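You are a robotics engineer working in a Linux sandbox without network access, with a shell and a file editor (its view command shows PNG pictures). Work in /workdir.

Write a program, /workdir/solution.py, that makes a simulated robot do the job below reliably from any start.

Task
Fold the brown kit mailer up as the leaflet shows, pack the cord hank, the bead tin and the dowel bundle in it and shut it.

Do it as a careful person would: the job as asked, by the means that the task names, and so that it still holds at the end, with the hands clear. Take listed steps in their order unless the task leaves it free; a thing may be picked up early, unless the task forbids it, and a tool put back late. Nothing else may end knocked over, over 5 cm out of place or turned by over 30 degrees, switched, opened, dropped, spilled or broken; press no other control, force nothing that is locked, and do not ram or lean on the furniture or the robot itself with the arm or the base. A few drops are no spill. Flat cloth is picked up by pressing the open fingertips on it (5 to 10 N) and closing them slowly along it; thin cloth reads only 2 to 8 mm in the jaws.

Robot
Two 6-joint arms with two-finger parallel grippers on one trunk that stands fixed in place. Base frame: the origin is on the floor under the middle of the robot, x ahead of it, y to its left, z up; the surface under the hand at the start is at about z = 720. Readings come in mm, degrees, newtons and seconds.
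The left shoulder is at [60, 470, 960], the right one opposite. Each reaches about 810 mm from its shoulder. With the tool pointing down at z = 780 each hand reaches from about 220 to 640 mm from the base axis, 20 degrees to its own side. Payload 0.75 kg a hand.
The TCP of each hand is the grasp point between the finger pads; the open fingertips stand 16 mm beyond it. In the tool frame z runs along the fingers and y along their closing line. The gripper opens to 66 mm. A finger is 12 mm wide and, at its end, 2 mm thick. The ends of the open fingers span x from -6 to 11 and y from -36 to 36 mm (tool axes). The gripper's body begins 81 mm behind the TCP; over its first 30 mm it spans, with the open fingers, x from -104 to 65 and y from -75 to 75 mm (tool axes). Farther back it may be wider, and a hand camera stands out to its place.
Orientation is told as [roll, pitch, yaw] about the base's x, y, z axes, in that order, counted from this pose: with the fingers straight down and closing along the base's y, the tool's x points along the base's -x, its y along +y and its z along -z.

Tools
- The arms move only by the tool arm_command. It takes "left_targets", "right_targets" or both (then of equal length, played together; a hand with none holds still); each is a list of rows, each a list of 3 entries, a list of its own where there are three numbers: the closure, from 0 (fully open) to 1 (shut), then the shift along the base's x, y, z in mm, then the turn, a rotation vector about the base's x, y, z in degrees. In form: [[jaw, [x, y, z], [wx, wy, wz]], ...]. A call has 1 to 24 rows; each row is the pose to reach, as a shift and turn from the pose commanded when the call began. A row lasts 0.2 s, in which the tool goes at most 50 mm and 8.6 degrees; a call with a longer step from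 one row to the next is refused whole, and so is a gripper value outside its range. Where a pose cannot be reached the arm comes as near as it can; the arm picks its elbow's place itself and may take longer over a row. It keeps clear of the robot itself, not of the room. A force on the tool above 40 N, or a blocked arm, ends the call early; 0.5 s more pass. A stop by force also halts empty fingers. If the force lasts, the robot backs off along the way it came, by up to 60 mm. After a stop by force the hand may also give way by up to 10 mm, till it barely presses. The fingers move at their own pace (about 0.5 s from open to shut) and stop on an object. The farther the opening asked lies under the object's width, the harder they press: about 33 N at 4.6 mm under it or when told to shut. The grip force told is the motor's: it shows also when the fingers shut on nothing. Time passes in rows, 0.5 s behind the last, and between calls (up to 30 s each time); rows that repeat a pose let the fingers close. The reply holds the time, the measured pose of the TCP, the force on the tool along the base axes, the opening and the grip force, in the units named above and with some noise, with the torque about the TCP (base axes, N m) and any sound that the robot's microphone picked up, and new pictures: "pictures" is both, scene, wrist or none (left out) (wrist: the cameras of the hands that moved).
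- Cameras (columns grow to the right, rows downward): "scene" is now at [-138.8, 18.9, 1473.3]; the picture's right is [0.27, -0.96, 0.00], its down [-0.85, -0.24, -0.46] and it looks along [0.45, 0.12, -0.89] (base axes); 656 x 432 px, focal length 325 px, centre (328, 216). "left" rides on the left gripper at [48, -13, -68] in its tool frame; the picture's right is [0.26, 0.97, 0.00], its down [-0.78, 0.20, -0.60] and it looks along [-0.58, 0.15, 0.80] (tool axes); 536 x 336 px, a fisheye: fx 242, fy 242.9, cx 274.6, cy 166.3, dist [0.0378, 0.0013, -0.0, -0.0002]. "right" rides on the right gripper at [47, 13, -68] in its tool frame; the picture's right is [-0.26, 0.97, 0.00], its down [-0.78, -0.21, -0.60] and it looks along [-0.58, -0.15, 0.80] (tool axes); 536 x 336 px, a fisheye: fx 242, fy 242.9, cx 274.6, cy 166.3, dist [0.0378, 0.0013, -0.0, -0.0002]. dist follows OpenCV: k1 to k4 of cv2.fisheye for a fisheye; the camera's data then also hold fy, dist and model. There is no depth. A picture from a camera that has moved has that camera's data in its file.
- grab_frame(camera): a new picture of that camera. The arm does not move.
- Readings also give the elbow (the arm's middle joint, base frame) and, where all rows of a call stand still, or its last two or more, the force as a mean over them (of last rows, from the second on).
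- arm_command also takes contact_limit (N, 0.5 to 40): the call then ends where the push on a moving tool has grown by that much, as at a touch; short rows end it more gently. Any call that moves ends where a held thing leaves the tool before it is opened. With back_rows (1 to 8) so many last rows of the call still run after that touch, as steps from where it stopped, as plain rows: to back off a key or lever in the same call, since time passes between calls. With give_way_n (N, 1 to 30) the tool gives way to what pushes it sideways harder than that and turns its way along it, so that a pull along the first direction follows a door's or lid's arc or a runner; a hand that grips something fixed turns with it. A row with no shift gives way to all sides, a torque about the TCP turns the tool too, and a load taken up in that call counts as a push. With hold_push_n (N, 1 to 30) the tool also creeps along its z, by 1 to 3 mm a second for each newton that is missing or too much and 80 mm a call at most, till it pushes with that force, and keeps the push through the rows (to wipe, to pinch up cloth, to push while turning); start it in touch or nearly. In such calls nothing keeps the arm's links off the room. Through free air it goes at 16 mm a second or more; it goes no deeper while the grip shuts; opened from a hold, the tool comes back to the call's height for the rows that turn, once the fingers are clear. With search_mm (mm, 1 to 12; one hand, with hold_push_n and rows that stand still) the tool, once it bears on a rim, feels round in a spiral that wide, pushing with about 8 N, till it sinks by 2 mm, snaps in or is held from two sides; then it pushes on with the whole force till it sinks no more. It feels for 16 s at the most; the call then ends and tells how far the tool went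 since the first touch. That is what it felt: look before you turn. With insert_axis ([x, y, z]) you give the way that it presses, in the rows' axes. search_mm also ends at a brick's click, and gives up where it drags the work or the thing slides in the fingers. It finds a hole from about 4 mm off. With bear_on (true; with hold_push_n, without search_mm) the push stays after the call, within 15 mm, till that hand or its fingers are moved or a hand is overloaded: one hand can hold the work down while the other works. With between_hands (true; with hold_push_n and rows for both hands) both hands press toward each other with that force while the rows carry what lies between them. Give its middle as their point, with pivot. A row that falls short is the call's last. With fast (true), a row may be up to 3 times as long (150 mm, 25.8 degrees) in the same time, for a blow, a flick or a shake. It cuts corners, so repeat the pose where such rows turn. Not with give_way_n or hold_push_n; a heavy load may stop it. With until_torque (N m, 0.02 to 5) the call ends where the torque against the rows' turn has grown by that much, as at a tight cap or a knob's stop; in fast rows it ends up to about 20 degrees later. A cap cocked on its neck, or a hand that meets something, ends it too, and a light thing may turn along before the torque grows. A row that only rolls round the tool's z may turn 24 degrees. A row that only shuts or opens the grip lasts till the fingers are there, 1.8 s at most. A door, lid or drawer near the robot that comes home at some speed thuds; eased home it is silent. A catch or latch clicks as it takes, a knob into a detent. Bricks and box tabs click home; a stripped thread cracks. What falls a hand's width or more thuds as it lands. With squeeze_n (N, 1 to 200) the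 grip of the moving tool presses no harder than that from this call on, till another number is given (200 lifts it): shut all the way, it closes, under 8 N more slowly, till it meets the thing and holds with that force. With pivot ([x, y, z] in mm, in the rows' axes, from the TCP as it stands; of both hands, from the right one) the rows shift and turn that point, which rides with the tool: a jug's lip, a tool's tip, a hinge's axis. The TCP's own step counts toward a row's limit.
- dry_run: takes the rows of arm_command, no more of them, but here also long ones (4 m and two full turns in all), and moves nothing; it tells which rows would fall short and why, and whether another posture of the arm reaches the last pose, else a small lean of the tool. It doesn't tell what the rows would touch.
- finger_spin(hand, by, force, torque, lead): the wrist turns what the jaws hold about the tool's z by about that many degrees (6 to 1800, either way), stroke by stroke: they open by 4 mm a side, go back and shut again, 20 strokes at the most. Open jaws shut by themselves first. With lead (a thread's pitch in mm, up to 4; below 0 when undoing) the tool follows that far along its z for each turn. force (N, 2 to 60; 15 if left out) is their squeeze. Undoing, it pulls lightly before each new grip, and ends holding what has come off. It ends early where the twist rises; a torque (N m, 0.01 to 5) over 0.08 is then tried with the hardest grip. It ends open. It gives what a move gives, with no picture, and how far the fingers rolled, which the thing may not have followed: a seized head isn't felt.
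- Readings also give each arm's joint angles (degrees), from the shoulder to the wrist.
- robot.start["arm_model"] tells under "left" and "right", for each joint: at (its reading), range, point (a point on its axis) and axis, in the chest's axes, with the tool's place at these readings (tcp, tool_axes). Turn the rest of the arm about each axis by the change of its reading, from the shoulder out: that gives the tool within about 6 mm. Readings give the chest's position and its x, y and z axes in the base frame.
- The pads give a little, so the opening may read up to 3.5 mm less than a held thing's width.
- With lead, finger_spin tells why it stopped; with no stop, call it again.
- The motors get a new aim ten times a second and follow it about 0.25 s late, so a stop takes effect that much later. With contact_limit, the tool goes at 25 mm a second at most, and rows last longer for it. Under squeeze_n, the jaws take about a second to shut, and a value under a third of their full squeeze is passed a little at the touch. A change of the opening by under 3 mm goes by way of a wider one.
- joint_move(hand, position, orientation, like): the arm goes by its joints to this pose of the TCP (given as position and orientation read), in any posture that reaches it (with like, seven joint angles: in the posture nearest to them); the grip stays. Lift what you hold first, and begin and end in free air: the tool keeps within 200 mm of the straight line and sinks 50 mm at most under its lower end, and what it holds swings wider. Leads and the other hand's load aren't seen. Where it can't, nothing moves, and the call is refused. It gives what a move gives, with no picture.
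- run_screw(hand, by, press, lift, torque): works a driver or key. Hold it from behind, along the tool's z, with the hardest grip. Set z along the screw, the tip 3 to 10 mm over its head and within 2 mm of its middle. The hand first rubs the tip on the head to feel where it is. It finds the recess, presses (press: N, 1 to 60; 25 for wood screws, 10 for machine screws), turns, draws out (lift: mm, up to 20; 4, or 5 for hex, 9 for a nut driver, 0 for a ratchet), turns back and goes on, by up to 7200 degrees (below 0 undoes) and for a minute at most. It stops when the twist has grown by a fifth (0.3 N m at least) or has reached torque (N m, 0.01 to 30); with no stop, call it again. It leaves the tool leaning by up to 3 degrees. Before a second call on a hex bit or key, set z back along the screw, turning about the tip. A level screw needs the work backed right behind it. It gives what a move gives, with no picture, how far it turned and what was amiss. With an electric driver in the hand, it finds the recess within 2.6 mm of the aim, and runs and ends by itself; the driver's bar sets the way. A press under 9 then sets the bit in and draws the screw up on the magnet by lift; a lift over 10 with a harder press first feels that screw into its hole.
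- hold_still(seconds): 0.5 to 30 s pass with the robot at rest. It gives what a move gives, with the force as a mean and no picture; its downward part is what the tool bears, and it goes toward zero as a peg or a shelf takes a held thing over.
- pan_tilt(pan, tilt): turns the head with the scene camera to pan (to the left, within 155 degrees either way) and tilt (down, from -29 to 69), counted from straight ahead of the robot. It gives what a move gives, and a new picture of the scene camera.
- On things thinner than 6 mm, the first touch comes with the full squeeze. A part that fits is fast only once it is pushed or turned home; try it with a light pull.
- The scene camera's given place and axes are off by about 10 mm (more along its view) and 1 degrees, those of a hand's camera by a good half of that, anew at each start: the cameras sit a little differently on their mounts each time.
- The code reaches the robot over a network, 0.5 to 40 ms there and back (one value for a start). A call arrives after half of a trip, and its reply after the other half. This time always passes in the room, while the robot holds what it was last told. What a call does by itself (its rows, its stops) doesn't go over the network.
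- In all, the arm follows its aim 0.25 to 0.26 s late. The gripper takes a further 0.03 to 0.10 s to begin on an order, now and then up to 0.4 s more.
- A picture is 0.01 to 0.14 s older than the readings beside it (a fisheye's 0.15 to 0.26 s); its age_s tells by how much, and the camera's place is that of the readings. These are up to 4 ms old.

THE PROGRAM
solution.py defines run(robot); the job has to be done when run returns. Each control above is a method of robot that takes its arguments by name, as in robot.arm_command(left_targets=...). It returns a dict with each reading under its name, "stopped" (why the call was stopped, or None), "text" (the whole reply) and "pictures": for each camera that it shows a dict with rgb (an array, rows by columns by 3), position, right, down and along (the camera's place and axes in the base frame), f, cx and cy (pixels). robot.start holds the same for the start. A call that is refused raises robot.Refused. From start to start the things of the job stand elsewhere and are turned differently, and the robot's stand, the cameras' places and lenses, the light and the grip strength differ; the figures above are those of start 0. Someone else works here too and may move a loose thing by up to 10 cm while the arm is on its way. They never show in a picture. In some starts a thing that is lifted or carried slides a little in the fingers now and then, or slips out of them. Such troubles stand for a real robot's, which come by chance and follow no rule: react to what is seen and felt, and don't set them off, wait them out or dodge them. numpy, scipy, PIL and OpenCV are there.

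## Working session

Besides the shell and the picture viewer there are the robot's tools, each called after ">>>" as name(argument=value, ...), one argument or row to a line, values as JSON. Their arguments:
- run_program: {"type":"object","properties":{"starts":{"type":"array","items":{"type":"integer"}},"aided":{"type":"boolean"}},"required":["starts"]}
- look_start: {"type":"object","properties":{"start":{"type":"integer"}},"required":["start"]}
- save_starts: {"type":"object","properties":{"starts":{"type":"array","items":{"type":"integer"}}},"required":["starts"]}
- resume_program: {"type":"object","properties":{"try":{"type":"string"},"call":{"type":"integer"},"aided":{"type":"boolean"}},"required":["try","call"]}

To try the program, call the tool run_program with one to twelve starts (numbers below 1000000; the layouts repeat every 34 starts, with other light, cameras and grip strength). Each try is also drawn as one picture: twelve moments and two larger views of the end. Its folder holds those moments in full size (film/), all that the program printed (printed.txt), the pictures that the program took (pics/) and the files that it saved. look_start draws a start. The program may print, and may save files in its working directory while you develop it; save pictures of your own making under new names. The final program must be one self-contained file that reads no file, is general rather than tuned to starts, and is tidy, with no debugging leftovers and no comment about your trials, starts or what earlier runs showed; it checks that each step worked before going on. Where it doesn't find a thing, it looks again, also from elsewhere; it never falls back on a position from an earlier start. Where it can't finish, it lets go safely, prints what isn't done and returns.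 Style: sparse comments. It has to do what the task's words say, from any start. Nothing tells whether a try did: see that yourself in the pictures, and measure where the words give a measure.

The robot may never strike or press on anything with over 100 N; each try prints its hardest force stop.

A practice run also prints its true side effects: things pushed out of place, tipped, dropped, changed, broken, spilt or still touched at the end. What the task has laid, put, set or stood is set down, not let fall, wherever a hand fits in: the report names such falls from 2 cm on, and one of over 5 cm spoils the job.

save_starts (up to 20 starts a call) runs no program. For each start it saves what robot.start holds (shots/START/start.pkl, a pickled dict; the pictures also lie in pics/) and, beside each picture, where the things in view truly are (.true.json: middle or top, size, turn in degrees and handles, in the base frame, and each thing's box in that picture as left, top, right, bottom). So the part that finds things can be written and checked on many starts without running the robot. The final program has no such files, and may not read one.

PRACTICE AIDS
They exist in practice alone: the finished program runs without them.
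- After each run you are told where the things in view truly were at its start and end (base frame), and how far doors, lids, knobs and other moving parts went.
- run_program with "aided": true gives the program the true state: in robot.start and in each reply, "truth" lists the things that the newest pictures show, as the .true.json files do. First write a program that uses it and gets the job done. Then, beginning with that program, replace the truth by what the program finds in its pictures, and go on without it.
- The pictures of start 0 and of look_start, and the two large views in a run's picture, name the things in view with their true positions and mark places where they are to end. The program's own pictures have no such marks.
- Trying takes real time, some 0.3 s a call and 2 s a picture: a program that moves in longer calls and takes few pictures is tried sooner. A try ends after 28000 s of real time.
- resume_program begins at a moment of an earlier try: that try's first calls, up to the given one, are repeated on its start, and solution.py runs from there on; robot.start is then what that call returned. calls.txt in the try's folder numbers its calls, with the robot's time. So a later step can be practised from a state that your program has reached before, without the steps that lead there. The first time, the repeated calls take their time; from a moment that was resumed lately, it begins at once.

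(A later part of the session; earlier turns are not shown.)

View /workdir/runs/082_start14/film.png

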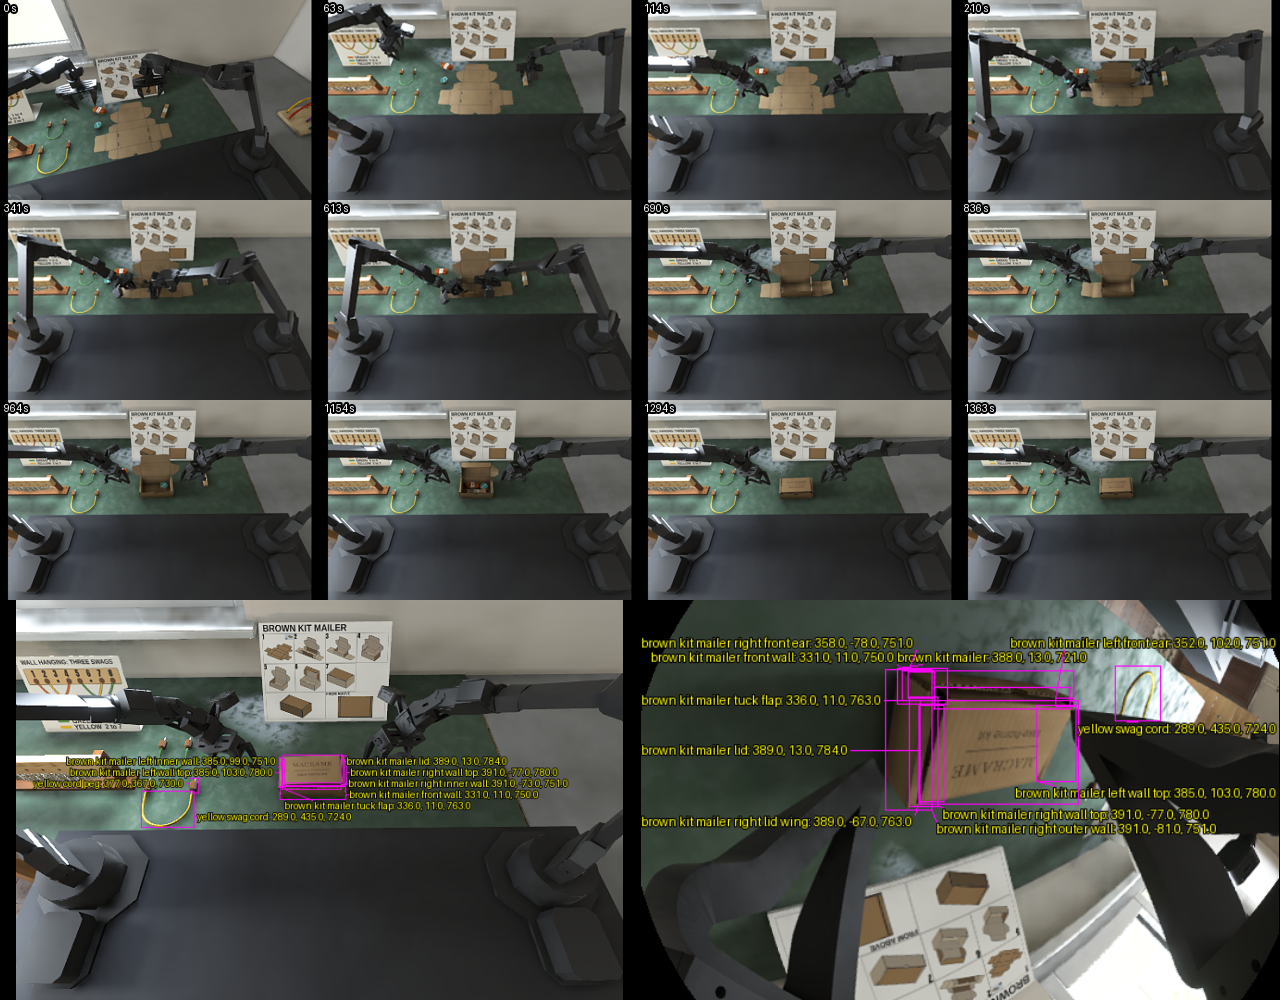

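```bash
cd /workdir; for s in 14 18 19 13; do echo $s; python3 dev/lg.py 082_start$s 440 520 'lW|rW|B|Lid|Tk|F' | grep -E -A1 ' (shut|press_lid):' | grep -v -E '^--' | head -21 | sed -E 's/ (shut|press_lid|travel|unpin):[0-9]+//' | cut -c1-170; done
```

```text
14
486 L(69 86 157.6)e(-2 1 -5)f(5 -2 1)g66 box 392 11 721 0/0 F=86 lW=95 Lid=-2 rW=97 Tk=77
487 L(73 85 165.9)e(2 -1 3)f(2 -2 -6)g66 box 392 11 721 0/0 B=84 F=86 lW=95 Lid=-2 rW=97 Tk=77
488 L(72 85 165.5)e(1 -1 3)f(13 -5 -6)g66 box 392 11 721 0/0 B=84 F=86 lW=95 Lid=-1 rW=97 Tk=77
489 L(54 52 154.3)e(-2 -3 1)f(-3 1 4)g66 box 392 11 721 0/0 F=86 lW=95 Lid=1 rW=97 Tk=77
490 L(41 55 150.1)e(2 0 5)f(10 -4 -4)g40 box 392 11 721 0/0 F=86 lW=95 Lid=9 rW=97 Tk=98
491 L(15 57 138.6)e(3 2 4)f(10 -5 -0)g39 box 390 12 721 1/0 F=86 lW=95 Lid=12 rW=97 Tk=115
492 L(-1 55 129.2)e(5 0 8)f(7 -3 -0)g39 box 390 12 721 1/0 lW=95 Lid=25 rW=97 Tk=118
493 L(-16 54 113.5)e(2 -1 8)f(6 -2 0)g38 box 389 12 721 2/0 lW=95 Lid=38 rW=97 Tk=123
494 L(-26 52 97.2)e(-1 -3 5)f(1 1 7)g38 box 389 12 721 2/0 lW=95 rW=97 Tk=124
495 L(-33 52 79.7)e(-2 -3 5)f(1 -1 9)g38 box 389 12 721 2/0 lW=95 rW=97
496 L(-42 55 82.6)e(6 0 6)f(0 -0 -1)g65 box 389 12 721 2/0 lW=95 rW=97
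497 L(-53 55 63.1)e(-1 -0 2)f(-3 3 12)g64 box 388 12 721 2/0 lW=95 rW=97
498 L(-54 55 62.1)e(-2 -0 1)f(2 -2 16)g64 box 388 12 721 2/0 lW=95 rW=97
499 L(-55 55 61.9)e(-3 0 1)f(1 -1 16)g64 R(-16 -90 61.8)e(-3 1 -1)f(0 -2 19)g0 box 388 12 721 2/0 lW=95 rW=97
500 L(-46 54 92.3)e(-1 -1 -0)f(-1 0 -7)g64 box 388 12 721 2/0 lW=95 rW=97
501 R(-12 -110 94.2)e(1 0 1)f(7 7 -6)g0 box 388 12 721 2/0 lW=95 Lid=84 rW=97
506 L(-30 10 106.2)e(0 0 1)f(0 -1 4)g0 box 388 12 721 2/0 B=91 F=84 lW=95 Lid=84 rW=97 Tk=94
507 L(-32 11 58.5)e(-2 1 -3)f(0 -2 14)g0 box 388 13 721 2/0 B=91 F=84 lW=95 Lid=91 rW=97 Tk=88
508 L(-32 11 58.4)e(-2 1 -3)f(1 -1 16)g0 R(-75 -144 179.4)e(-1 -1 2)f(3 2 -2)g66 box 388 13 721 2/0 B=91 F=84 lW=95 Lid=91 rW=97 Tk=88
509 L(-29 9 99.9)e(1 -1 -0)f(2 -2 -7)g0 box 388 13 721 2/0 B=91 F=84 lW=95 Lid=84 rW=97 Tk=94
510 L(-76 143 177.1)e(-1 -0 0)f(6 -7 -3)g66 R(-74 -143 178.0)e(1 0 1)f(-6 -4 -0)g66 box 388 13 721 2/0 B=91 F=84 lW=95 Lid=84 rW=97 Tk=94
18
466 L(69 85 162.6)e(-1 -0 -0)f(2 -1 3)g66 box 387 -28 721 2/0 B=84 F=85 lW=96 rW=97 Tk=76
467 L(53 53 153.9)e(-2 -2 0)f(-10 7 3)g66 box 387 -28 721 2/0 F=85 lW=96 Lid=2 rW=97 Tk=76
468 L(41 55 150.1)e(4 0 5)f(11 -6 -3)g40 box 387 -28 721 3/0 F=85 lW=96 Lid=12 rW=97 Tk=95
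469 L(17 56 140.0)e(5 1 6)f(8 -6 -2)g38 box 387 -28 721 3/0 F=85 lW=96 Lid=15 rW=97 Tk=112
470 L(-0 56 127.2)e(6 1 6)f(6 -5 -2)g38 box 386 -28 721 3/0 lW=96 Lid=26 rW=97 Tk=118
471 L(-14 55 112.0)e(5 -0 7)f(3 -2 2)g41 box 386 -28 721 3/0 lW=96 Lid=38 rW=97 Tk=120
472 L(-23 54 96.9)e(2 -1 5)f(3 -1 6)g39 box 386 -28 721 3/0 lW=96 Lid=52 rW=97 Tk=122
473 L(-31 53 77.1)e(-0 -2 2)f(1 -1 6)g38 box 386 -28 721 3/0 lW=96 rW=97
474 L(-39 57 81.3)e(9 2 5)f(2 -1 -2)g64 box 385 -27 721 4/0 lW=95 rW=97
475 L(-51 56 61.7)e(1 1 0)f(-4 5 11)g64 box 385 -27 721 4/0 lW=95 rW=97
476 L(-52 56 60.8)e(0 1 -1)f(3 -2 15)g64 box 385 -27 721 4/0 lW=95 rW=97
477 L(-53 56 60.6)e(-1 1 -1)f(2 -2 15)g64 R(-15 -90 61.2)e(-2 0 -2)f(-0 -3 21)g0 box 385 -27 721 4/0 lW=95 rW=97
478 L(-43 56 91.3)e(1 1 -1)f(0 -1 -7)g64 box 385 -27 721 4/0 lW=95 rW=97
479 R(-12 -109 93.0)e(1 1 0)f(8 6 -6)g0 box 385 -27 721 4/0 lW=95 Lid=91 rW=97
19
468 L(73 85 161.6)e(-1 -0 -1)f(2 0 3)g66 box 393 8 721 2/0 F=86 lW=98 Lid=-1 rW=96 Tk=78
469 L(57 55 148.0)e(-2 0 -5)f(-10 5 4)g66 box 393 8 722 2/0 F=86 lW=98 rW=96 Tk=80
470 L(44 56 149.8)e(5 1 5)f(13 -5 -0)g41 box 392 8 721 3/0 F=86 lW=98 Lid=10 rW=96 Tk=98
471 L(16 57 140.3)e(4 2 6)f(10 -6 -4)g37 box 392 8 721 3/0 F=86 lW=98 Lid=15 rW=96 Tk=112
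472 L(-0 57 129.0)e(6 2 8)f(8 -3 -0)g39 box 391 8 721 3/0 lW=98 Lid=26 rW=96 Tk=115
473 L(-12 56 113.0)e(7 1 8)f(4 -3 1)g39 box 389 8 721 4/0 lW=96 Lid=35 rW=96 Tk=126
474 L(-21 55 95.9)e(4 -0 4)f(-3 0 -1)g39 box 389 9 721 4/0 lW=97 Lid=50 rW=96 Tk=126 stopped in row 2 (left hand): the held thing left the tool; the commanded pose is now
475 L(-22 55 96.2)e(3 -0 4)f(1 -1 4)g39 R(-16 -91 60.9)e(-3 -1 -2)f(1 -1 17)g0 box 388 9 721 4/0 lW=96 rW=96 Tk=126
476 L(-29 54 80.4)e(1 -1 5)f(-0 1 8)g39 box 389 9 721 4/0 lW=96 rW=96
477 L(-43 57 80.6)e(5 2 4)f(-0 0 -2)g62 box 389 9 721 4/0 lW=96 rW=96
478 L(-47 53 69.5)e(5 -2 8)f(-3 4 13)g62 box 389 9 721 4/0 lW=96 rW=96
479 L(-48 55 67.6)e(4 -0 6)f(4 -3 15)g62 box 389 9 721 4/0 lW=96 rW=96
480 L(-50 56 65.0)e(2 1 4)f(1 -1 16)g62 R(-16 -91 60.6)e(-3 -0 -2)f(1 -2 17)g0 box 388 9 721 4/0 lW=96 rW=96
481 L(-45 54 96.7)e(-0 -1 4)f(0 -1 -8)g62 box 388 9 721 4/0 lW=96 rW=96 Tk=38
482 R(-11 -110 97.0)e(2 0 4)f(8 6 -5)g0 box 388 9 721 4/0 lW=96 Lid=67 rW=96 Tk=38
491 L(-32 87 127.2)e(-1 1 2)f(-5 5 3)g65 box 388 9 721 4/0 lW=96 Lid=54 rW=96 Tk=38
492 L(-30 85 125.5)e(0 -0 0)f(-7 4 4)g65 box 388 9 721 4/0 lW=96 Lid=54 rW=96 Tk=38
493 L(-35 54 109.4)e(-0 -1 1)f(-5 4 4)g65 box 388 9 721 4/0 lW=96 Lid=58 rW=96 Tk=39
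494 L(-25 55 88.7)e(4 -0 3)f(1 -2 6)g40 box 388 9 721 4/0 lW=96 Lid=80 rW=96 Tk=40
495 L(-24 54 93.3)e(2 -1 1)f(-1 1 -6)g38 box 388 9 721 4/0 lW=96 Lid=77 rW=96 Tk=40
496 L(-26 52 81.2)e(4 -3 6)f(0 1 8)g37 box 388 9 721 4/0 lW=96 Lid=86 rW=96 Tk=20
13
497 L(72 85 162.5)e(-1 -1 -0)f(18 -5 -6)g66 box 405 14 721 -1/0 B=84 F=86 lW=99 Lid=-1 rW=102 Tk=77
498 L(56 53 154.2)e(-2 -2 0)f(3 -1 2)g66 box 405 14 721 -1/0 F=86 lW=99 Lid=-1 rW=102 Tk=77
499 L(45 56 150.5)e(4 1 5)f(13 -5 -4)g38 box 405 14 721 -1/0 F=86 lW=99 Lid=8 rW=102 Tk=99
500 L(17 57 140.4)e(6 2 6)f(10 -3 -0)g39 box 405 14 721 -1/0 F=86 lW=99 Lid=12 rW=102 Tk=112
501 L(-0 56 128.0)e(6 1 7)f(7 -2 -2)g39 box 405 14 721 -1/0 lW=99 Lid=25 rW=102 Tk=116
502 L(-15 56 112.7)e(3 1 7)f(2 2 2)g39 box 406 14 721 -2/0 lW=99 Lid=40 rW=102 Tk=116
503 L(-25 54 95.4)e(-0 -1 3)f(-2 3 9)g38 box 407 13 721 -2/0 lW=99 rW=102 Tk=116
504 L(-33 54 76.3)e(-2 -1 1)f(-3 4 10)g38 box 407 13 721 -2/0 lW=99 rW=102
505 L(-42 57 78.6)e(6 2 2)f(1 0 -2)g65 box 407 13 721 -2/0 lW=99 rW=102 Tk=99
506 L(-52 56 60.0)e(-0 1 -1)f(-5 3 9)g64 box 407 13 721 -2/0 lW=99 rW=102
507 L(-52 56 59.2)e(-0 1 -2)f(2 -2 13)g64 box 407 13 721 -2/0 lW=99 rW=102
508 L(-54 57 58.9)e(-2 2 -2)f(2 -1 14)g64 R(-14 -91 60.7)e(-1 -0 -2)f(2 -1 19)g0 box 407 14 721 -2/0 lW=99 rW=102
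509 L(-45 55 90.5)e(-1 0 -2)f(-2 1 -8)g64 box 407 14 721 -2/0 lW=99 rW=102
510 R(-11 -110 92.8)e(2 1 -0)f(7 7 -6)g0 box 407 14 721 -2/0 lW=99 rW=102 Tk=94
515 L(-30 10 106.0)e(-0 -0 1)f(2 -1 4)g0 box 407 14 721 -2/0 F=84 lW=99 Lid=83 rW=102 Tk=94
516 L(-32 11 58.5)e(-2 1 -3)f(-0 -1 14)g0 box 407 14 721 -2/0 F=84 lW=99 Lid=91 rW=102 Tk=88
517 L(-32 11 58.5)e(-2 1 -3)f(-0 -1 16)g0 R(-73 -145 178.5)e(-0 -1 2)f(3 3 -2)g66 box 407 14 721 -2/0 F=84 lW=99 Lid=91 rW=102 Tk=88
518 L(-30 10 98.6)e(0 0 -1)f(2 -3 -7)g0 box 407 14 721 -2/0 F=84 lW=99 Lid=83 rW=102 Tk=94
519 L(-74 143 175.6)e(1 0 -1)f(9 -6 -4)g66 R(-75 -143 177.0)e(0 -0 -0)f(7 5 -2)g66 box 407 14 721 -2/0 B=91 F=84 lW=99 Lid=83 rW=102 Tk=94
```

```bash
cd /workdir && wc -l src/*.py && cat src/e_fold.py
```

```text
  272 src/a_geom.py
  105 src/b_view.py
  171 src/c_blank.py
   79 src/c_panels.py
  209 src/c_see.py
   81 src/c_things.py
  221 src/d_bench.py
  452 src/e_fold.py
  182 src/f_pack.py
  144 src/g_job.py
 1916 total


# ---------------------------------------------------------------- folding
# A crease keeps a little over half of the angle that it was bent to, so flaps are bent well past square.

class Folder(Bench):
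    def drag(self, goal, force=11.):
        """Slides the mailer over the table with both hands pressed on it. Leaning fingers would jam."""
        hands, start = self.hands, self.box
        self.press_card(goal, force)
        at, aim = {h: self.tip(h) for h in SIDE}, goal.values()
        marks = np.array([start.local(hands[h].pose()[0]) for h in SIDE])
        for _ in range(3):
            self.box = Frame(*aim)
            try:
                hands.move({h: [self.pose(h, at[h], push=-force * UP)] for h in SIDE}, step=8, swing=3)
            finally:
                now = np.array([hands[h].pose()[0] for h in SIDE])
                yaw = atan2(*(now[0] - now[1])[1::-1]) - atan2(*(marks[0] - marks[1])[1::-1])
                self.box = Frame(*(now.mean(0) - rz(yaw) @ marks.mean(0))[:2], yaw)
            miss = goal.values() - self.box.values()
            if np.abs(miss * (1, 1, 2)).max() < 5:
                break
            aim = aim + .8 * miss
        self.leave_card()

    def carry(self, goal):
        """Slides the box by its front wall."""
        def astride(hand, y, z, jaw, pitch=4.):
            return self.pose(hand, (-54 - z * cos(self.angles['front']) - (pitch - 4) / 2, y, z), 28, pitch, -90, jaw)

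        def way_in(hand):
            return astride(hand, 10, 100, 30, 16), astride(hand, -10, 72, 30, 16), astride(hand, -20, 48, 30, 14), astride(hand, -25, 39, 30)

        hand, go = max(SIDE, key=lambda h: min(self.hands[h].margin(w.p, w.R) for w in way_in(h))), self.hands.go
        ways = way_in(hand)
        self.travel({hand: ways[0]})
        self.hands.reach(hand, ways[1])
        self.hands.reach(hand, *ways[2:])
        go(hand, ways[3]._replace(jaw=0), rest=3, squeeze_n=33)
        if not 1 < self.hands[hand].gap < 7:
            raise Trouble('the fingers missed the front wall')
        self.box = goal
        ways = way_in(hand)
        go(hand, ways[3]._replace(jaw=0), step=12, swing=3)
        go(hand, ways[3], rest=2)
        go(hand, ways[2], ways[0])

    def pry_start(self, hand, x, rim):
        return self.pose(hand, (x, rim + 10, 42), 6, jaw=56, finger=OUT)

    def pry(self, hand, x, crease, length, top, force):
        """Catches the rim of a flap that lies flat and lifts it, pressing toward its crease."""
        def finger(r, z, push=(0, 0, 0)):
            return self.pose(hand, (x, crease + r, z), 6, jaw=56, push=push, finger=OUT)

        def where():
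            return self.tip(hand, OUT) - (0, crease, 0)

        def arc(a, lift, down=0.):
            # The arm is stiffest along itself, so the push leans that way.
            out, up = OUT * cos(a) + UP * sin(a), UP * cos(a) - OUT * sin(a)
            return finger(radius * cos(a), ground + radius * sin(a), lift * up - force * (1 - a / 170) * (out - (.3, 0, 0)) - down * UP)

        self.hands.reach(hand, self.pry_start(hand, x, crease + length), finger(length + 10, 9))
        self.hands.go(hand, finger(length + 10, 0), finger(length + 10, 0, -5 * UP), step=4)
        radius, ground = length - 1, where()[2]
        if ground > 5:
            raise Trouble('the %s fingertip did not get down to the table' % hand)
        for _ in range(2):
            self.hands.go(hand, arc(0, 0, 3.5), step=3)
            x, radius, ground = where()
        if not -12 < radius - length < 7:
            raise Trouble("the %s hand missed a flap's rim" % hand)
        angle, lift, first = 0., 2., [arc(0, 0)]
        for _ in range(12):
            by = min(18, top + 3 - angle)
            self.hands.go(hand, *first, *[arc(angle + by * f / 3, lift) for f in (1, 2, 3)], step=30)
            _, r, z = where() - ground * UP
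            if np.hypot(r, z) < radius - 5 - angle / 4:
                raise Trouble('a flap slid off the %s fingertip' % hand)
            angle, lift, first = atan2(z, r), np.clip(lift + .08 * (angle + by - atan2(z, r)) - .4, 0, 5), []
            if angle > top - 4:
                break
        self.lift(hand, (0, 14, 8))

    def pinch(self, hand, panel, at, angles, toward, jaw=0., push=(0, 0, 0), back=0., way_up=-1):
        """The fingertips on either face of a panel, at a point of the flat blank, pointing nearest to toward."""
        flip = vec(1, SIDE[hand], 1)
        p, R = folded(angles)[panel]
        y, z = R[:, 2] * SIDE[hand] * way_up, flip * toward
        z = unit(z - (z @ y) * y)
        return Way(self.box(p + R @ (flip * (*at, CARD / 2)) - back * z), self.box.R @ np.c_[np.cross(y, z), y, z],
                   jaw, self.box.R @ (flip * push))

    def behind_lid(self, hand, b, y=75., gap=3., radius=102., force=0.):
        """One finger behind the lid; the other, in front of it, ends in the notch between wing and ear."""
        lean, roll = (np.interp(b, (0, 30, 60, 90, 110, 130, 145, 157), values) for values in
                      ((57, 57, 51, 45, 45, 35, 23, 15), (-180, -145, -114, -90, -50, -20, -5, -5)))
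        normal = vec(sin(b), 0, -cos(b))
        return self.pose(hand, vec(54 + radius * cos(b), y, radius * sin(b)) + gap * normal, lean, 0, roll, 60,
                         -force * normal, normal + 1e-3 * OUT)

    def lift_lid(self):
        """Gets a finger under a wing and brings lid and back wall half up."""
        hand, other, go = 'right', 'left', self.hands.go

        def beside(y, z):
            return self.pose(hand, (174, y, z), 57, 0, -180, 60, finger=OUT)

        if self.angles['right wing'] < 10 and self.angles['back'] < 8:
            self.hold(other, (165, 40), 35, force=16, also=self.pry_start(hand, 174, 132))
            for top in (22, 32):
                self.pry(hand, 174, 82, 50, top, 9.5)
            self.angles['right wing'] = 14
            self.unpin((0, 10, 30))
        depth = np.interp(self.angles['right wing'], (14, 28), (106, 92))
        self.hold(other, (-5, 20), 25, 5, -90, 17, also=beside(152, 45))
        self.hands.reach(hand, beside(148, 16), beside(143, 6))
        go(hand, beside(128, 3), beside(114, 3), beside(depth, 3), step=5)
        if self.tip(hand, OUT)[1] > 121:
            raise Trouble('the finger did not get under the wing')
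        go(hand, *[self.behind_lid(hand, b, np.interp(b, (2, 16), (depth - 4, 75)), 0, np.interp(b, (10, 45), (120, 105)))
                   for b in (5, 10, 18, 30, 45, 60, 70, 80)], step=12)
        self.hands.wait(2)
        go(hand, *[self.behind_lid(hand, b) for b in (60, 45, 35)], self.behind_lid(hand, 35, 165, 10), step=20)
        self.angles.update(back=34, lid=8)
        self.unpin((0, 15, 28))

    def raise_back(self):
        hand, other, start, go = 'right', 'left', self.angles['back'], self.hands.go
        wing = self.angles['right wing']

        def pinched(bend, jaw=0., back=0.):
            return self.pinch(hand, 'right wing', (168, 104), dict(self.angles, **{'right wing': bend}), (0, -.85, -.5), jaw, back=back, way_up=1)

        def pushed(b, force=0., gap=2.):
            return self.behind_lid(hand, b, 73, gap, np.interp(b, (45, 85), (102, 82)), force * b / 150)

        self.hold(other, (-5, 155), 35, 0, -180, 20, also=self.behind_lid(hand, start, 175, 20))
        go(hand, pushed(start, gap=20), free=.4)
        go(hand, *[pushed(b, 3) for b in (*np.arange(start, 110, 15), 110, 120, 130, 140, 147)], step=15)
        self.hands.wait(30)
        go(hand, *map(pushed, (140, 130, 120, 110, 100, 90, 82)), pushed(82, gap=10), step=25)
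        self.angles['back'] = 84
        self.follow()
        if wing > 5:
            # Left bent, the wing would stand in the side wall's way.
            go(hand, pinched(wing, 50), free=.4)
            go(hand, pinched(wing), pinched(wing), pinched(-wing), rest=5, squeeze_n=33)
            go(hand, pinched(0), pinched(0, 40), pinched(0, 40), pinched(0, 40, 70))
            self.angles['right wing'] = 3
        else:
            go(hand, self.behind_lid(hand, 82, 170, 10))
        self.unpin()

    def lift_front(self):
        """Gets a finger under a front ear and brings the front wall half up by it."""
        hand, other, go = 'right', 'left', self.hands.go
        ear = hand + ' front ear'

        def pinched(b, jaw=0., back=0., force=0., bend=None):
            angles = {'front': b, ear: np.interp(b, (10, 80), (42, 30)) if bend is None else bend}
            return self.pinch(hand, ear, (-88, 112), angles, (0, -.65, -.75), jaw, force * vec(sin(b), 0, cos(b)), back)

        def beside(y, z, lean=56., jaw=56.):
            return self.pose(hand, (-88, y, z), lean, 0, 0, jaw, finger=OUT)

        flat = self.angles[ear] < 10 and self.angles['front'] < 8
        self.hold(other, (-22, 20), 40, 5, -180, 17, also=self.pry_start(hand, -77, 139) if flat else beside(160, 45))
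        if flat:
            self.pry(hand, -77, 90, 49, 45, 7)
            self.follow()
        self.hands.reach(hand, beside(155, 35), beside(152, 10), beside(146, 4))
        go(hand, beside(120, 4), beside(118, 5, 48, 30), pinched(0, 30), pinched(0), step=8, rest=3, squeeze_n=25)
        if self.hands[hand].gap < 1:
            raise Trouble('the fingers missed the front ear')
        go(hand, *[pinched(b, force=4 * min(1, b / 15)) for b in (8, 15, 22, 35, 50, 65, 80, 95)], step=10)
        self.hands.wait(3)
        go(hand, pinched(70), pinched(45, bend=20), pinched(45, 30, bend=20), pinched(45, 30, 45, bend=20), step=20)
        self.angles.update({'front': 38, ear: 20})
        self.unpin((0, 15, 28))

    def before_front(self, hand, b, y, force=0., gap=3.):
        at = vec(-54 - 46 * cos(b) - gap * sin(b), y, CARD / 2 + 46 * sin(b) - gap * cos(b))
        return self.pose(hand, at, 22, np.interp(b, (70, 130), (4, 14)), -90, push=force * b / 150 * vec(sin(b), 0, cos(b)))

    def raise_front(self):
        hand, other, start = 'right', 'left', self.angles['front']
        entry = self.pose(hand, (-54 - 57 * cos(start) - 16, -40, max(10, 38 * sin(start) - 8)), 22, 4, -90)
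        self.hold(other, (16, 120), 40, 5, -180, 20, also=shifted(entry, 50 * UP))
        self.hands.reach(hand, entry)
        self.hands.go(hand, *[self.before_front(hand, b, -40, 4) for b in (*np.arange(start + 12, 136, 15), 145)], step=12)
        self.hands.wait(30)
        self.hands.go(hand, *[self.before_front(hand, b, -40) for b in (135, 120, 105, 90, 75)], step=25)
        self.angles['front'] = 86
        self.lift(hand, (-5, 0, 45))
        self.unpin()

    def square_walls(self, hand):
        """A wall stays a few degrees toward where it was last pushed. Leaning out, its ears would stop the side walls."""
        go = self.hands.go
        self.pin_base(OTHER[hand], self.behind_lid(hand, 76, 175, 18))
        go(hand, self.behind_lid(hand, 76, 73, 18, 82), free=.4)
        go(hand, *[self.behind_lid(hand, b, 73, 2, 82, force) for b, force in ((80, 0), (93, 1))], step=8, rest=4)
        go(hand, self.behind_lid(hand, 78, 73, 14, 82), self.behind_lid(hand, 78, 175, 14), step=25)
        self.travel({hand: shifted(self.before_front(hand, 78, 55, 0, 14), 45 * UP)})
        self.hands.reach(hand, self.before_front(hand, 78, 55, 0, 14))
        go(hand, self.before_front(hand, 92, 55, 2), step=6, rest=4)
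        go(hand, self.before_front(hand, 78, 55, 0, 10), shifted(self.before_front(hand, 78, 55, 0, 14), 45 * UP), step=20)
        self.angles.update(front=87, back=85)
        self.unpin((0, 10, 85))

    def pin_base(self, hand, also):
        self.hold(hand, (0, 38), 15, 10, 180, 18, 90, also)

    def turn_ears(self, hand, walls):
        """The finger pushes low and far out; higher up it would bend the wall and jam the ear on the table."""
        for wall in walls:
            (s, pitch), name = (1, 12) if wall == 'back' else (-1, 0), '%s %s ear' % (hand, wall)

            def pushed(e, force=1.5):
                r, z = np.interp(e, (30, 110), (41, 38)), np.interp(e, (0, 72, 135), (15, 22, 13)) if force else 15
                at = s * (54 - r * sin(e) + 3 * cos(e)), 90 + r * cos(e) + 3 * sin(e), z
                return self.pose(hand, at, 50, pitch, -180, push=force * vec(-s * cos(e), -sin(e), min(0, 2 * cos(e))))

            def beside(x, y, z):
                return self.pose(hand, (s * x, y, z), 50, pitch, -180)

            if wall == walls[0]:
                self.pin_base(OTHER[hand], beside(82, 175, 40))
            start = min(self.angles[name], 0)
            self.hands.reach(hand, beside(82, 175, 40), pushed(start - 30, 0))
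            self.hands.go(hand, *map(pushed, (start, 18, 36, 54, 72)), step=12)
            if np.linalg.norm(self.hands[hand].miss()) > 16:
                raise Trouble('the %s is stuck' % name)
            self.hands.go(hand, *map(pushed, (90, 108, 122, 140 + 2 * s)), step=15)
            self.hands.wait(15)
            self.hands.go(hand, *[pushed(e, 0) for e in (115, 90, 65)], beside(15, 170, 45), step=25)
            self.angles[name] = 84
            self.follow()
        self.unpin((0, 10, 85))

    def pry_side(self, hand):
        self.pin_base(OTHER[hand], self.pry_start(hand, 0, 213))
        self.pry(hand, 0, 155, 58, 46, 9.5)
        self.angles[hand + ' inner'] = 14
        self.unpin((0, 10, 85))

    def crease_side(self, hand):
        """Gets a finger under the side wall's rim, stands the wall up and bends it over.
        The finger bears close to the two creases at the top, or only the farther one would give."""
        go = self.hands.go

        def beside(y, z):
            return self.pose(hand, (0, y, z), 48, jaw=60, finger=OUT)

        def under(outer, bend, r, force=2.):
            a = outer + bend
            at = 93.2 + 58 * cos(outer) + r * cos(a) + 2 * sin(a), CARD / 2 + 58 * sin(outer) + r * sin(a) - 2 * cos(a)
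            return self.pose(hand, (0, *at), min(57, 48 + outer / 3), jaw=60, push=force * vec(0, -sin(a), cos(a)), finger=OUT)

        self.pin_base(OTHER[hand], beside(228, 45))
        self.hands.reach(hand, beside(227, 14), beside(223, 4))
        go(hand, beside(209, 3), beside(200, 6), step=8, squeeze_n=35)
        go(hand, *[under(*a) for a in ((3, 20, 45), (15, 20, 38), (30, 19, 32), (45, 18, 26), (60, 17, 23))], step=10)
        self.follow()
        go(hand, under(75, 17, 22), under(87, 20, 22, 3), under(89, 45, 22, 5), under(89, 70, 23, 6), under(89, 97, 25, 6), step=6)
        self.hands.wait(2)
        go(hand, under(86, 75, 27, 0), under(70, 55, 32, 0), under(48, 42, 38, 0), under(30, 35, 46, 0), step=15)
        self.angles.update({hand + ' outer': 48, hand + ' top': 50, hand + ' inner': 20})
        self.unpin((0, 10, 85))

    def astride(self, hand, y, z, jaw, lean, pitch, inward=0., down=0.):
        return self.pose(hand, (-4, y, z), lean, pitch, 0, jaw, (0, -inward, -down), OUT)

    def roll_over(self, hand):
        """Rolls the inner wall over the ears. The inner finger bears far from the creases, which are stiff."""
        go = self.hands.go

        def upright(b):
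            return self.astride(hand, 93.2 + 46 * cos(b) + 1.4 * sin(b), 1.4 + 46 * sin(b), 60, 58, 0, 2.5 * sin(b), -2.5 * cos(b))

        def rolled(a, lean, pitch=22., radius=41.):
            y, z = 86.3 - radius * cos(a) - 1.4 * sin(a), 59.4 - radius * sin(a) + 1.4 * cos(a)
            jaw = (96 - y) / cos(lean)
            return self.astride(hand, 96, z - jaw * sin(lean), jaw, lean, pitch, 2)

        self.pin_base(OTHER[hand], self.astride(hand, 180, 50, 60, 58, 0))
        self.hands.reach(hand, self.astride(hand, 165, 34, 60, 58, 0), self.astride(hand, 140, 26, 60, 58, 0))
        go(hand, *map(upright, (50, 65, 80, 89)), step=10, squeeze_n=35)
        self.follow()
        go(hand, rolled(-12, 36, 0), rolled(0, 22, 6), rolled(20, 17, 16), rolled(40, 13), step=8, swing=5)
        self.follow()
        self.unpin((0, 22, 85))
        go(hand, rolled(55, 4), rolled(68, -3), step=5, swing=4)
        self.angles.update({hand + ' outer': 90, hand + ' top': 75, hand + ' inner': 100})
        self.latch(hand)

    def latch(self, hand):
        """Shuts the fingers on the doubled wall and draws the tabs down into their slots."""
        go, arm = self.hands.go, self.hands[hand]

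        def gripped(z, jaw=0., down=0., lean=2.):
            return self.pose(hand, (-4, 90.3, z), lean, 22, 0, jaw, (0, 0, -down))

        self.hands.heard = ''
        if self.tip(hand)[2] > 60:
            self.travel({hand: gripped(95, 40)})
            self.hands.reach(hand, gripped(72, 40))
            go(hand, gripped(32, 40), step=12)
        else:
            go(hand, self.astride(hand, 96, 27, 20, 0, 22, 1), self.astride(hand, 95, 29, 15, 2, 22, 1), step=4)
        for height in (30, 20):
            go(hand, gripped(height, 14), gripped(height), rest=5, squeeze_n=20)
            for force in (12, 18, 22, 26, 26):
                z = self.tip(hand)[2]
                if self.hands.heard.count('click') > 1 or z < 12:
                    break
                go(hand, gripped(z - 1, 0, force), step=3, rest=2)
            way = Way(*arm.pose(), 0)
            go(hand, way, way._replace(jaw=18), rest=1)
            if 'click' in self.hands.heard:
                self.latched.add(hand)
                break
        go(hand, gripped(self.tip(hand)[2], 30), gripped(85, 34))

    def roll_side(self, hand):
        outer, bend = self.angles[hand + ' outer'], self.angles[hand + ' top'] + self.angles[hand + ' inner']
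        (self.latch if outer > 78 and bend > 160 else self.roll_over if outer > 25 and bend > 42 else
         self.crease_side if outer + bend > 8 else self.pry_side)(hand)

    def press_ridge(self, hand, at, lean, pitch, force, also=None):
        """Sets the breadth of the shut fingertips across a side wall's ridge."""
        def above(z, down=0.):
            return self.pose(hand, (*at, z), lean, pitch, -90, push=(0, -down * lean / 150, -down))

        self.travel({hand: above(95), **({OTHER[hand]: also} if also else {})})
        self.hands.reach(hand, above(72))
        self.hands.go(hand, above(63), above(63, 7), step=3, rest=1)
        self.pin = hand, self.hands[hand].pose()[0]
        if not 56 < self.tip(hand)[2] < 72:
            raise Trouble("the %s hand missed the side wall's ridge" % hand)
        self.hands.go(hand, above(63, force), rest=3)

    def seat_side(self, hand):
        self.press_ridge(hand, (0, 87), 3, 16, 20)
        self.unpin((0, 0, 30))

    def steady(self, hand, also, force=21.):
        self.press_ridge(hand, (-13, 90.5), 23, 11, force, also)

    def fold_tuck(self, hand):
        def pinched(t, jaw=0., back=0.):
            angles = dict(self.angles, tuck=t)
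            toward = -cos(21) * OUT - sin(21) * folded(angles)['tuck'][1][:, 0]
            return self.pinch(hand, 'tuck', (247, 62), angles, toward, jaw, back=back, way_up=1)

        start = self.angles['tuck']
        self.steady(OTHER[hand], pinched(start, 44, 90))
        self.hands.reach(hand, pinched(start, 44, 30))
        self.hands.reach(hand, pinched(start, 44))
        self.hands.go(hand, pinched(start), rest=3, squeeze_n=33)
        if not 1 < self.hands[hand].gap < 7:
            raise Trouble('the fingers missed the tuck flap')
        self.hands.go(hand, *map(pinched, (*np.arange(start + 15, 130, 15), 138)))
        self.hands.wait(2)
        self.hands.go(hand, *map(pinched, (120, 105, 90, 78)), pinched(78, 30), rest=2)
        self.hands.go(hand, pinched(78, 30, 70))
        self.angles['tuck'] = 74
        self.unpin()

    def crease_wing(self, hand):
        """Starts the fold in a pinch. Pushed while it is flat, the wing would take the lid along."""
        name, start = hand + ' wing', self.angles[hand + ' wing']

        def pinched(e, jaw=0., back=0.):
            toward = -cos(59) * vec(-sin(e), cos(e), 0) - sin(59) * UP
            return self.pinch(hand, name, (176, 114), dict(self.angles, **{name: e}), toward, jaw, back=back)

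        self.steady(OTHER[hand], pinched(start, 40, 75))
        self.hands.reach(hand, pinched(start, 40, 40))
        self.hands.reach(hand, pinched(start, 40))
        self.hands.go(hand, pinched(start), rest=3, squeeze_n=33)
        if not 1 < self.hands[hand].gap < 7:
            raise Trouble('the fingers missed the ' + name)
        self.hands.go(hand, *map(pinched, (*np.arange(start + 10, 60, 10), 66)), step=8, swing=5)
        self.hands.wait(2)
        self.hands.go(hand, *map(pinched, (56, 46, 38)), pinched(38, 24), rest=2)
        self.hands.go(hand, pinched(38, 24, 60))
        self.angles[name] = 36
        self.unpin()

    def fold_wing(self, hand, top):
        name, flip, start = hand + ' wing', vec(1, SIDE[hand], 1), self.angles[hand + ' wing']

        def pushed(e, force=2., gap=2.):
            p, R = folded(dict(self.angles, **{name: e}))[name]
            at = flip * (p + R @ (flip * (166, 117, -gap)))
            at[0] -= force * np.interp(e, (65, 90, 150), (4.5, 0, -2.6))
            return self.pose(hand, at, 65, 0, 180, push=force * (R[:, 2] * flip - max(0, cos(e)) * UP))

        self.steady(OTHER[hand], pushed(start, 0, 70))
        self.hands.reach(hand, pushed(start, 0, 24))
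        self.hands.go(hand, *[pushed(e) for e in (start, 45, 65, 90, 110, 125, 138, top) if e >= start], step=12)
        self.hands.wait(8)
        self.hands.go(hand, *[pushed(e, 0) for e in (125, 100, 75)], pushed(75, 0, 60), step=25)
        self.angles[name] = 88
        self.unpin()

    def shut(self, hand):
        """Takes lid and tuck flap between the fingers like a roof, steers the flap behind the front wall, presses."""
        flip, go = vec(1, SIDE[hand], 1), self.hands.go

        def roof(slope, tuck, back=90., wider=0.):
            half = (180 - tuck) / 2
            ridge = vec(54 + 58 * cos(back) - 104.7 * cos(slope), 55, CARD / 2 + 58 * sin(back) + 104.7 * sin(slope))
            middle = vec(cos(slope + half), 0, -sin(slope + half))
            y, z = -SIDE[hand] * vec(sin(slope + half), 0, cos(slope + half)), flip * (cos(60) * middle - sin(60) * OUT)
            return Way(self.box(flip * (ridge + 30 * cos(half) * middle)), self.box.R @ np.c_[np.cross(y, z), y, z],
                       60 * sin(half) + 3.5 + wider)

        def pressed(slope, roll, jaw, force=0.):
            R = roof(55 - roll, 110).R
            p = self.box(flip * (54 - 74 * cos(slope) + 1.4 * sin(slope), 55, 60 + 74 * sin(slope) + 1.4 * cos(slope)))
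            return Way(p - R[:, 1] * np.sign(R[:, 1] @ self.box.R[:, 0]) * jaw / 2, R, jaw, -force * UP)

        slope = 180 - self.angles['back'] - self.angles['lid']
        way = roof(slope, min(75, self.angles['tuck']), self.angles['back'], 14)
        self.steady(OTHER[hand], shifted(way, -90 * way.R[:, 2]), 16)
        self.hands.reach(hand, shifted(way, -35 * way.R[:, 2]))
        go(hand, way)
        for to, tuck in ((slope - 7, 105), (70, 108), (55, 108), (42, 110), (32, 110), (20, 110)):
            if to < slope:
                go(hand, roof(to, tuck), step=10)
        go(hand, pressed(19, 25, 50, 1), pressed(16, 10, 64, 2), step=8)
        go(hand, pressed(8, 0, 64, 3), pressed(0, 0, 64, 5), step=8)
        go(hand, pressed(0, 0, 64, 12))
        self.hands.wait(20)
        self.angles.update(lid=90, tuck=89, back=90)
        go(hand, pressed(0, 0, 64), pressed(25, 0, 64), step=10)
        self.unpin()

    def press_lid(self, hand):
        def above(z, down=0.):
            return self.pose(hand, (-30, 10, z), 20, 10, push=(0, 0, -down))
        self.travel({hand: above(125)})
        self.hands.go(hand, above(105), free=.6)
        self.hands.go(hand, above(61, 2), above(61, 12), step=6)
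        self.hands.wait(20)
        self.angles.update(lid=90, tuck=89, back=90)
        self.hands.go(hand, above(61), above(100), step=10)
```

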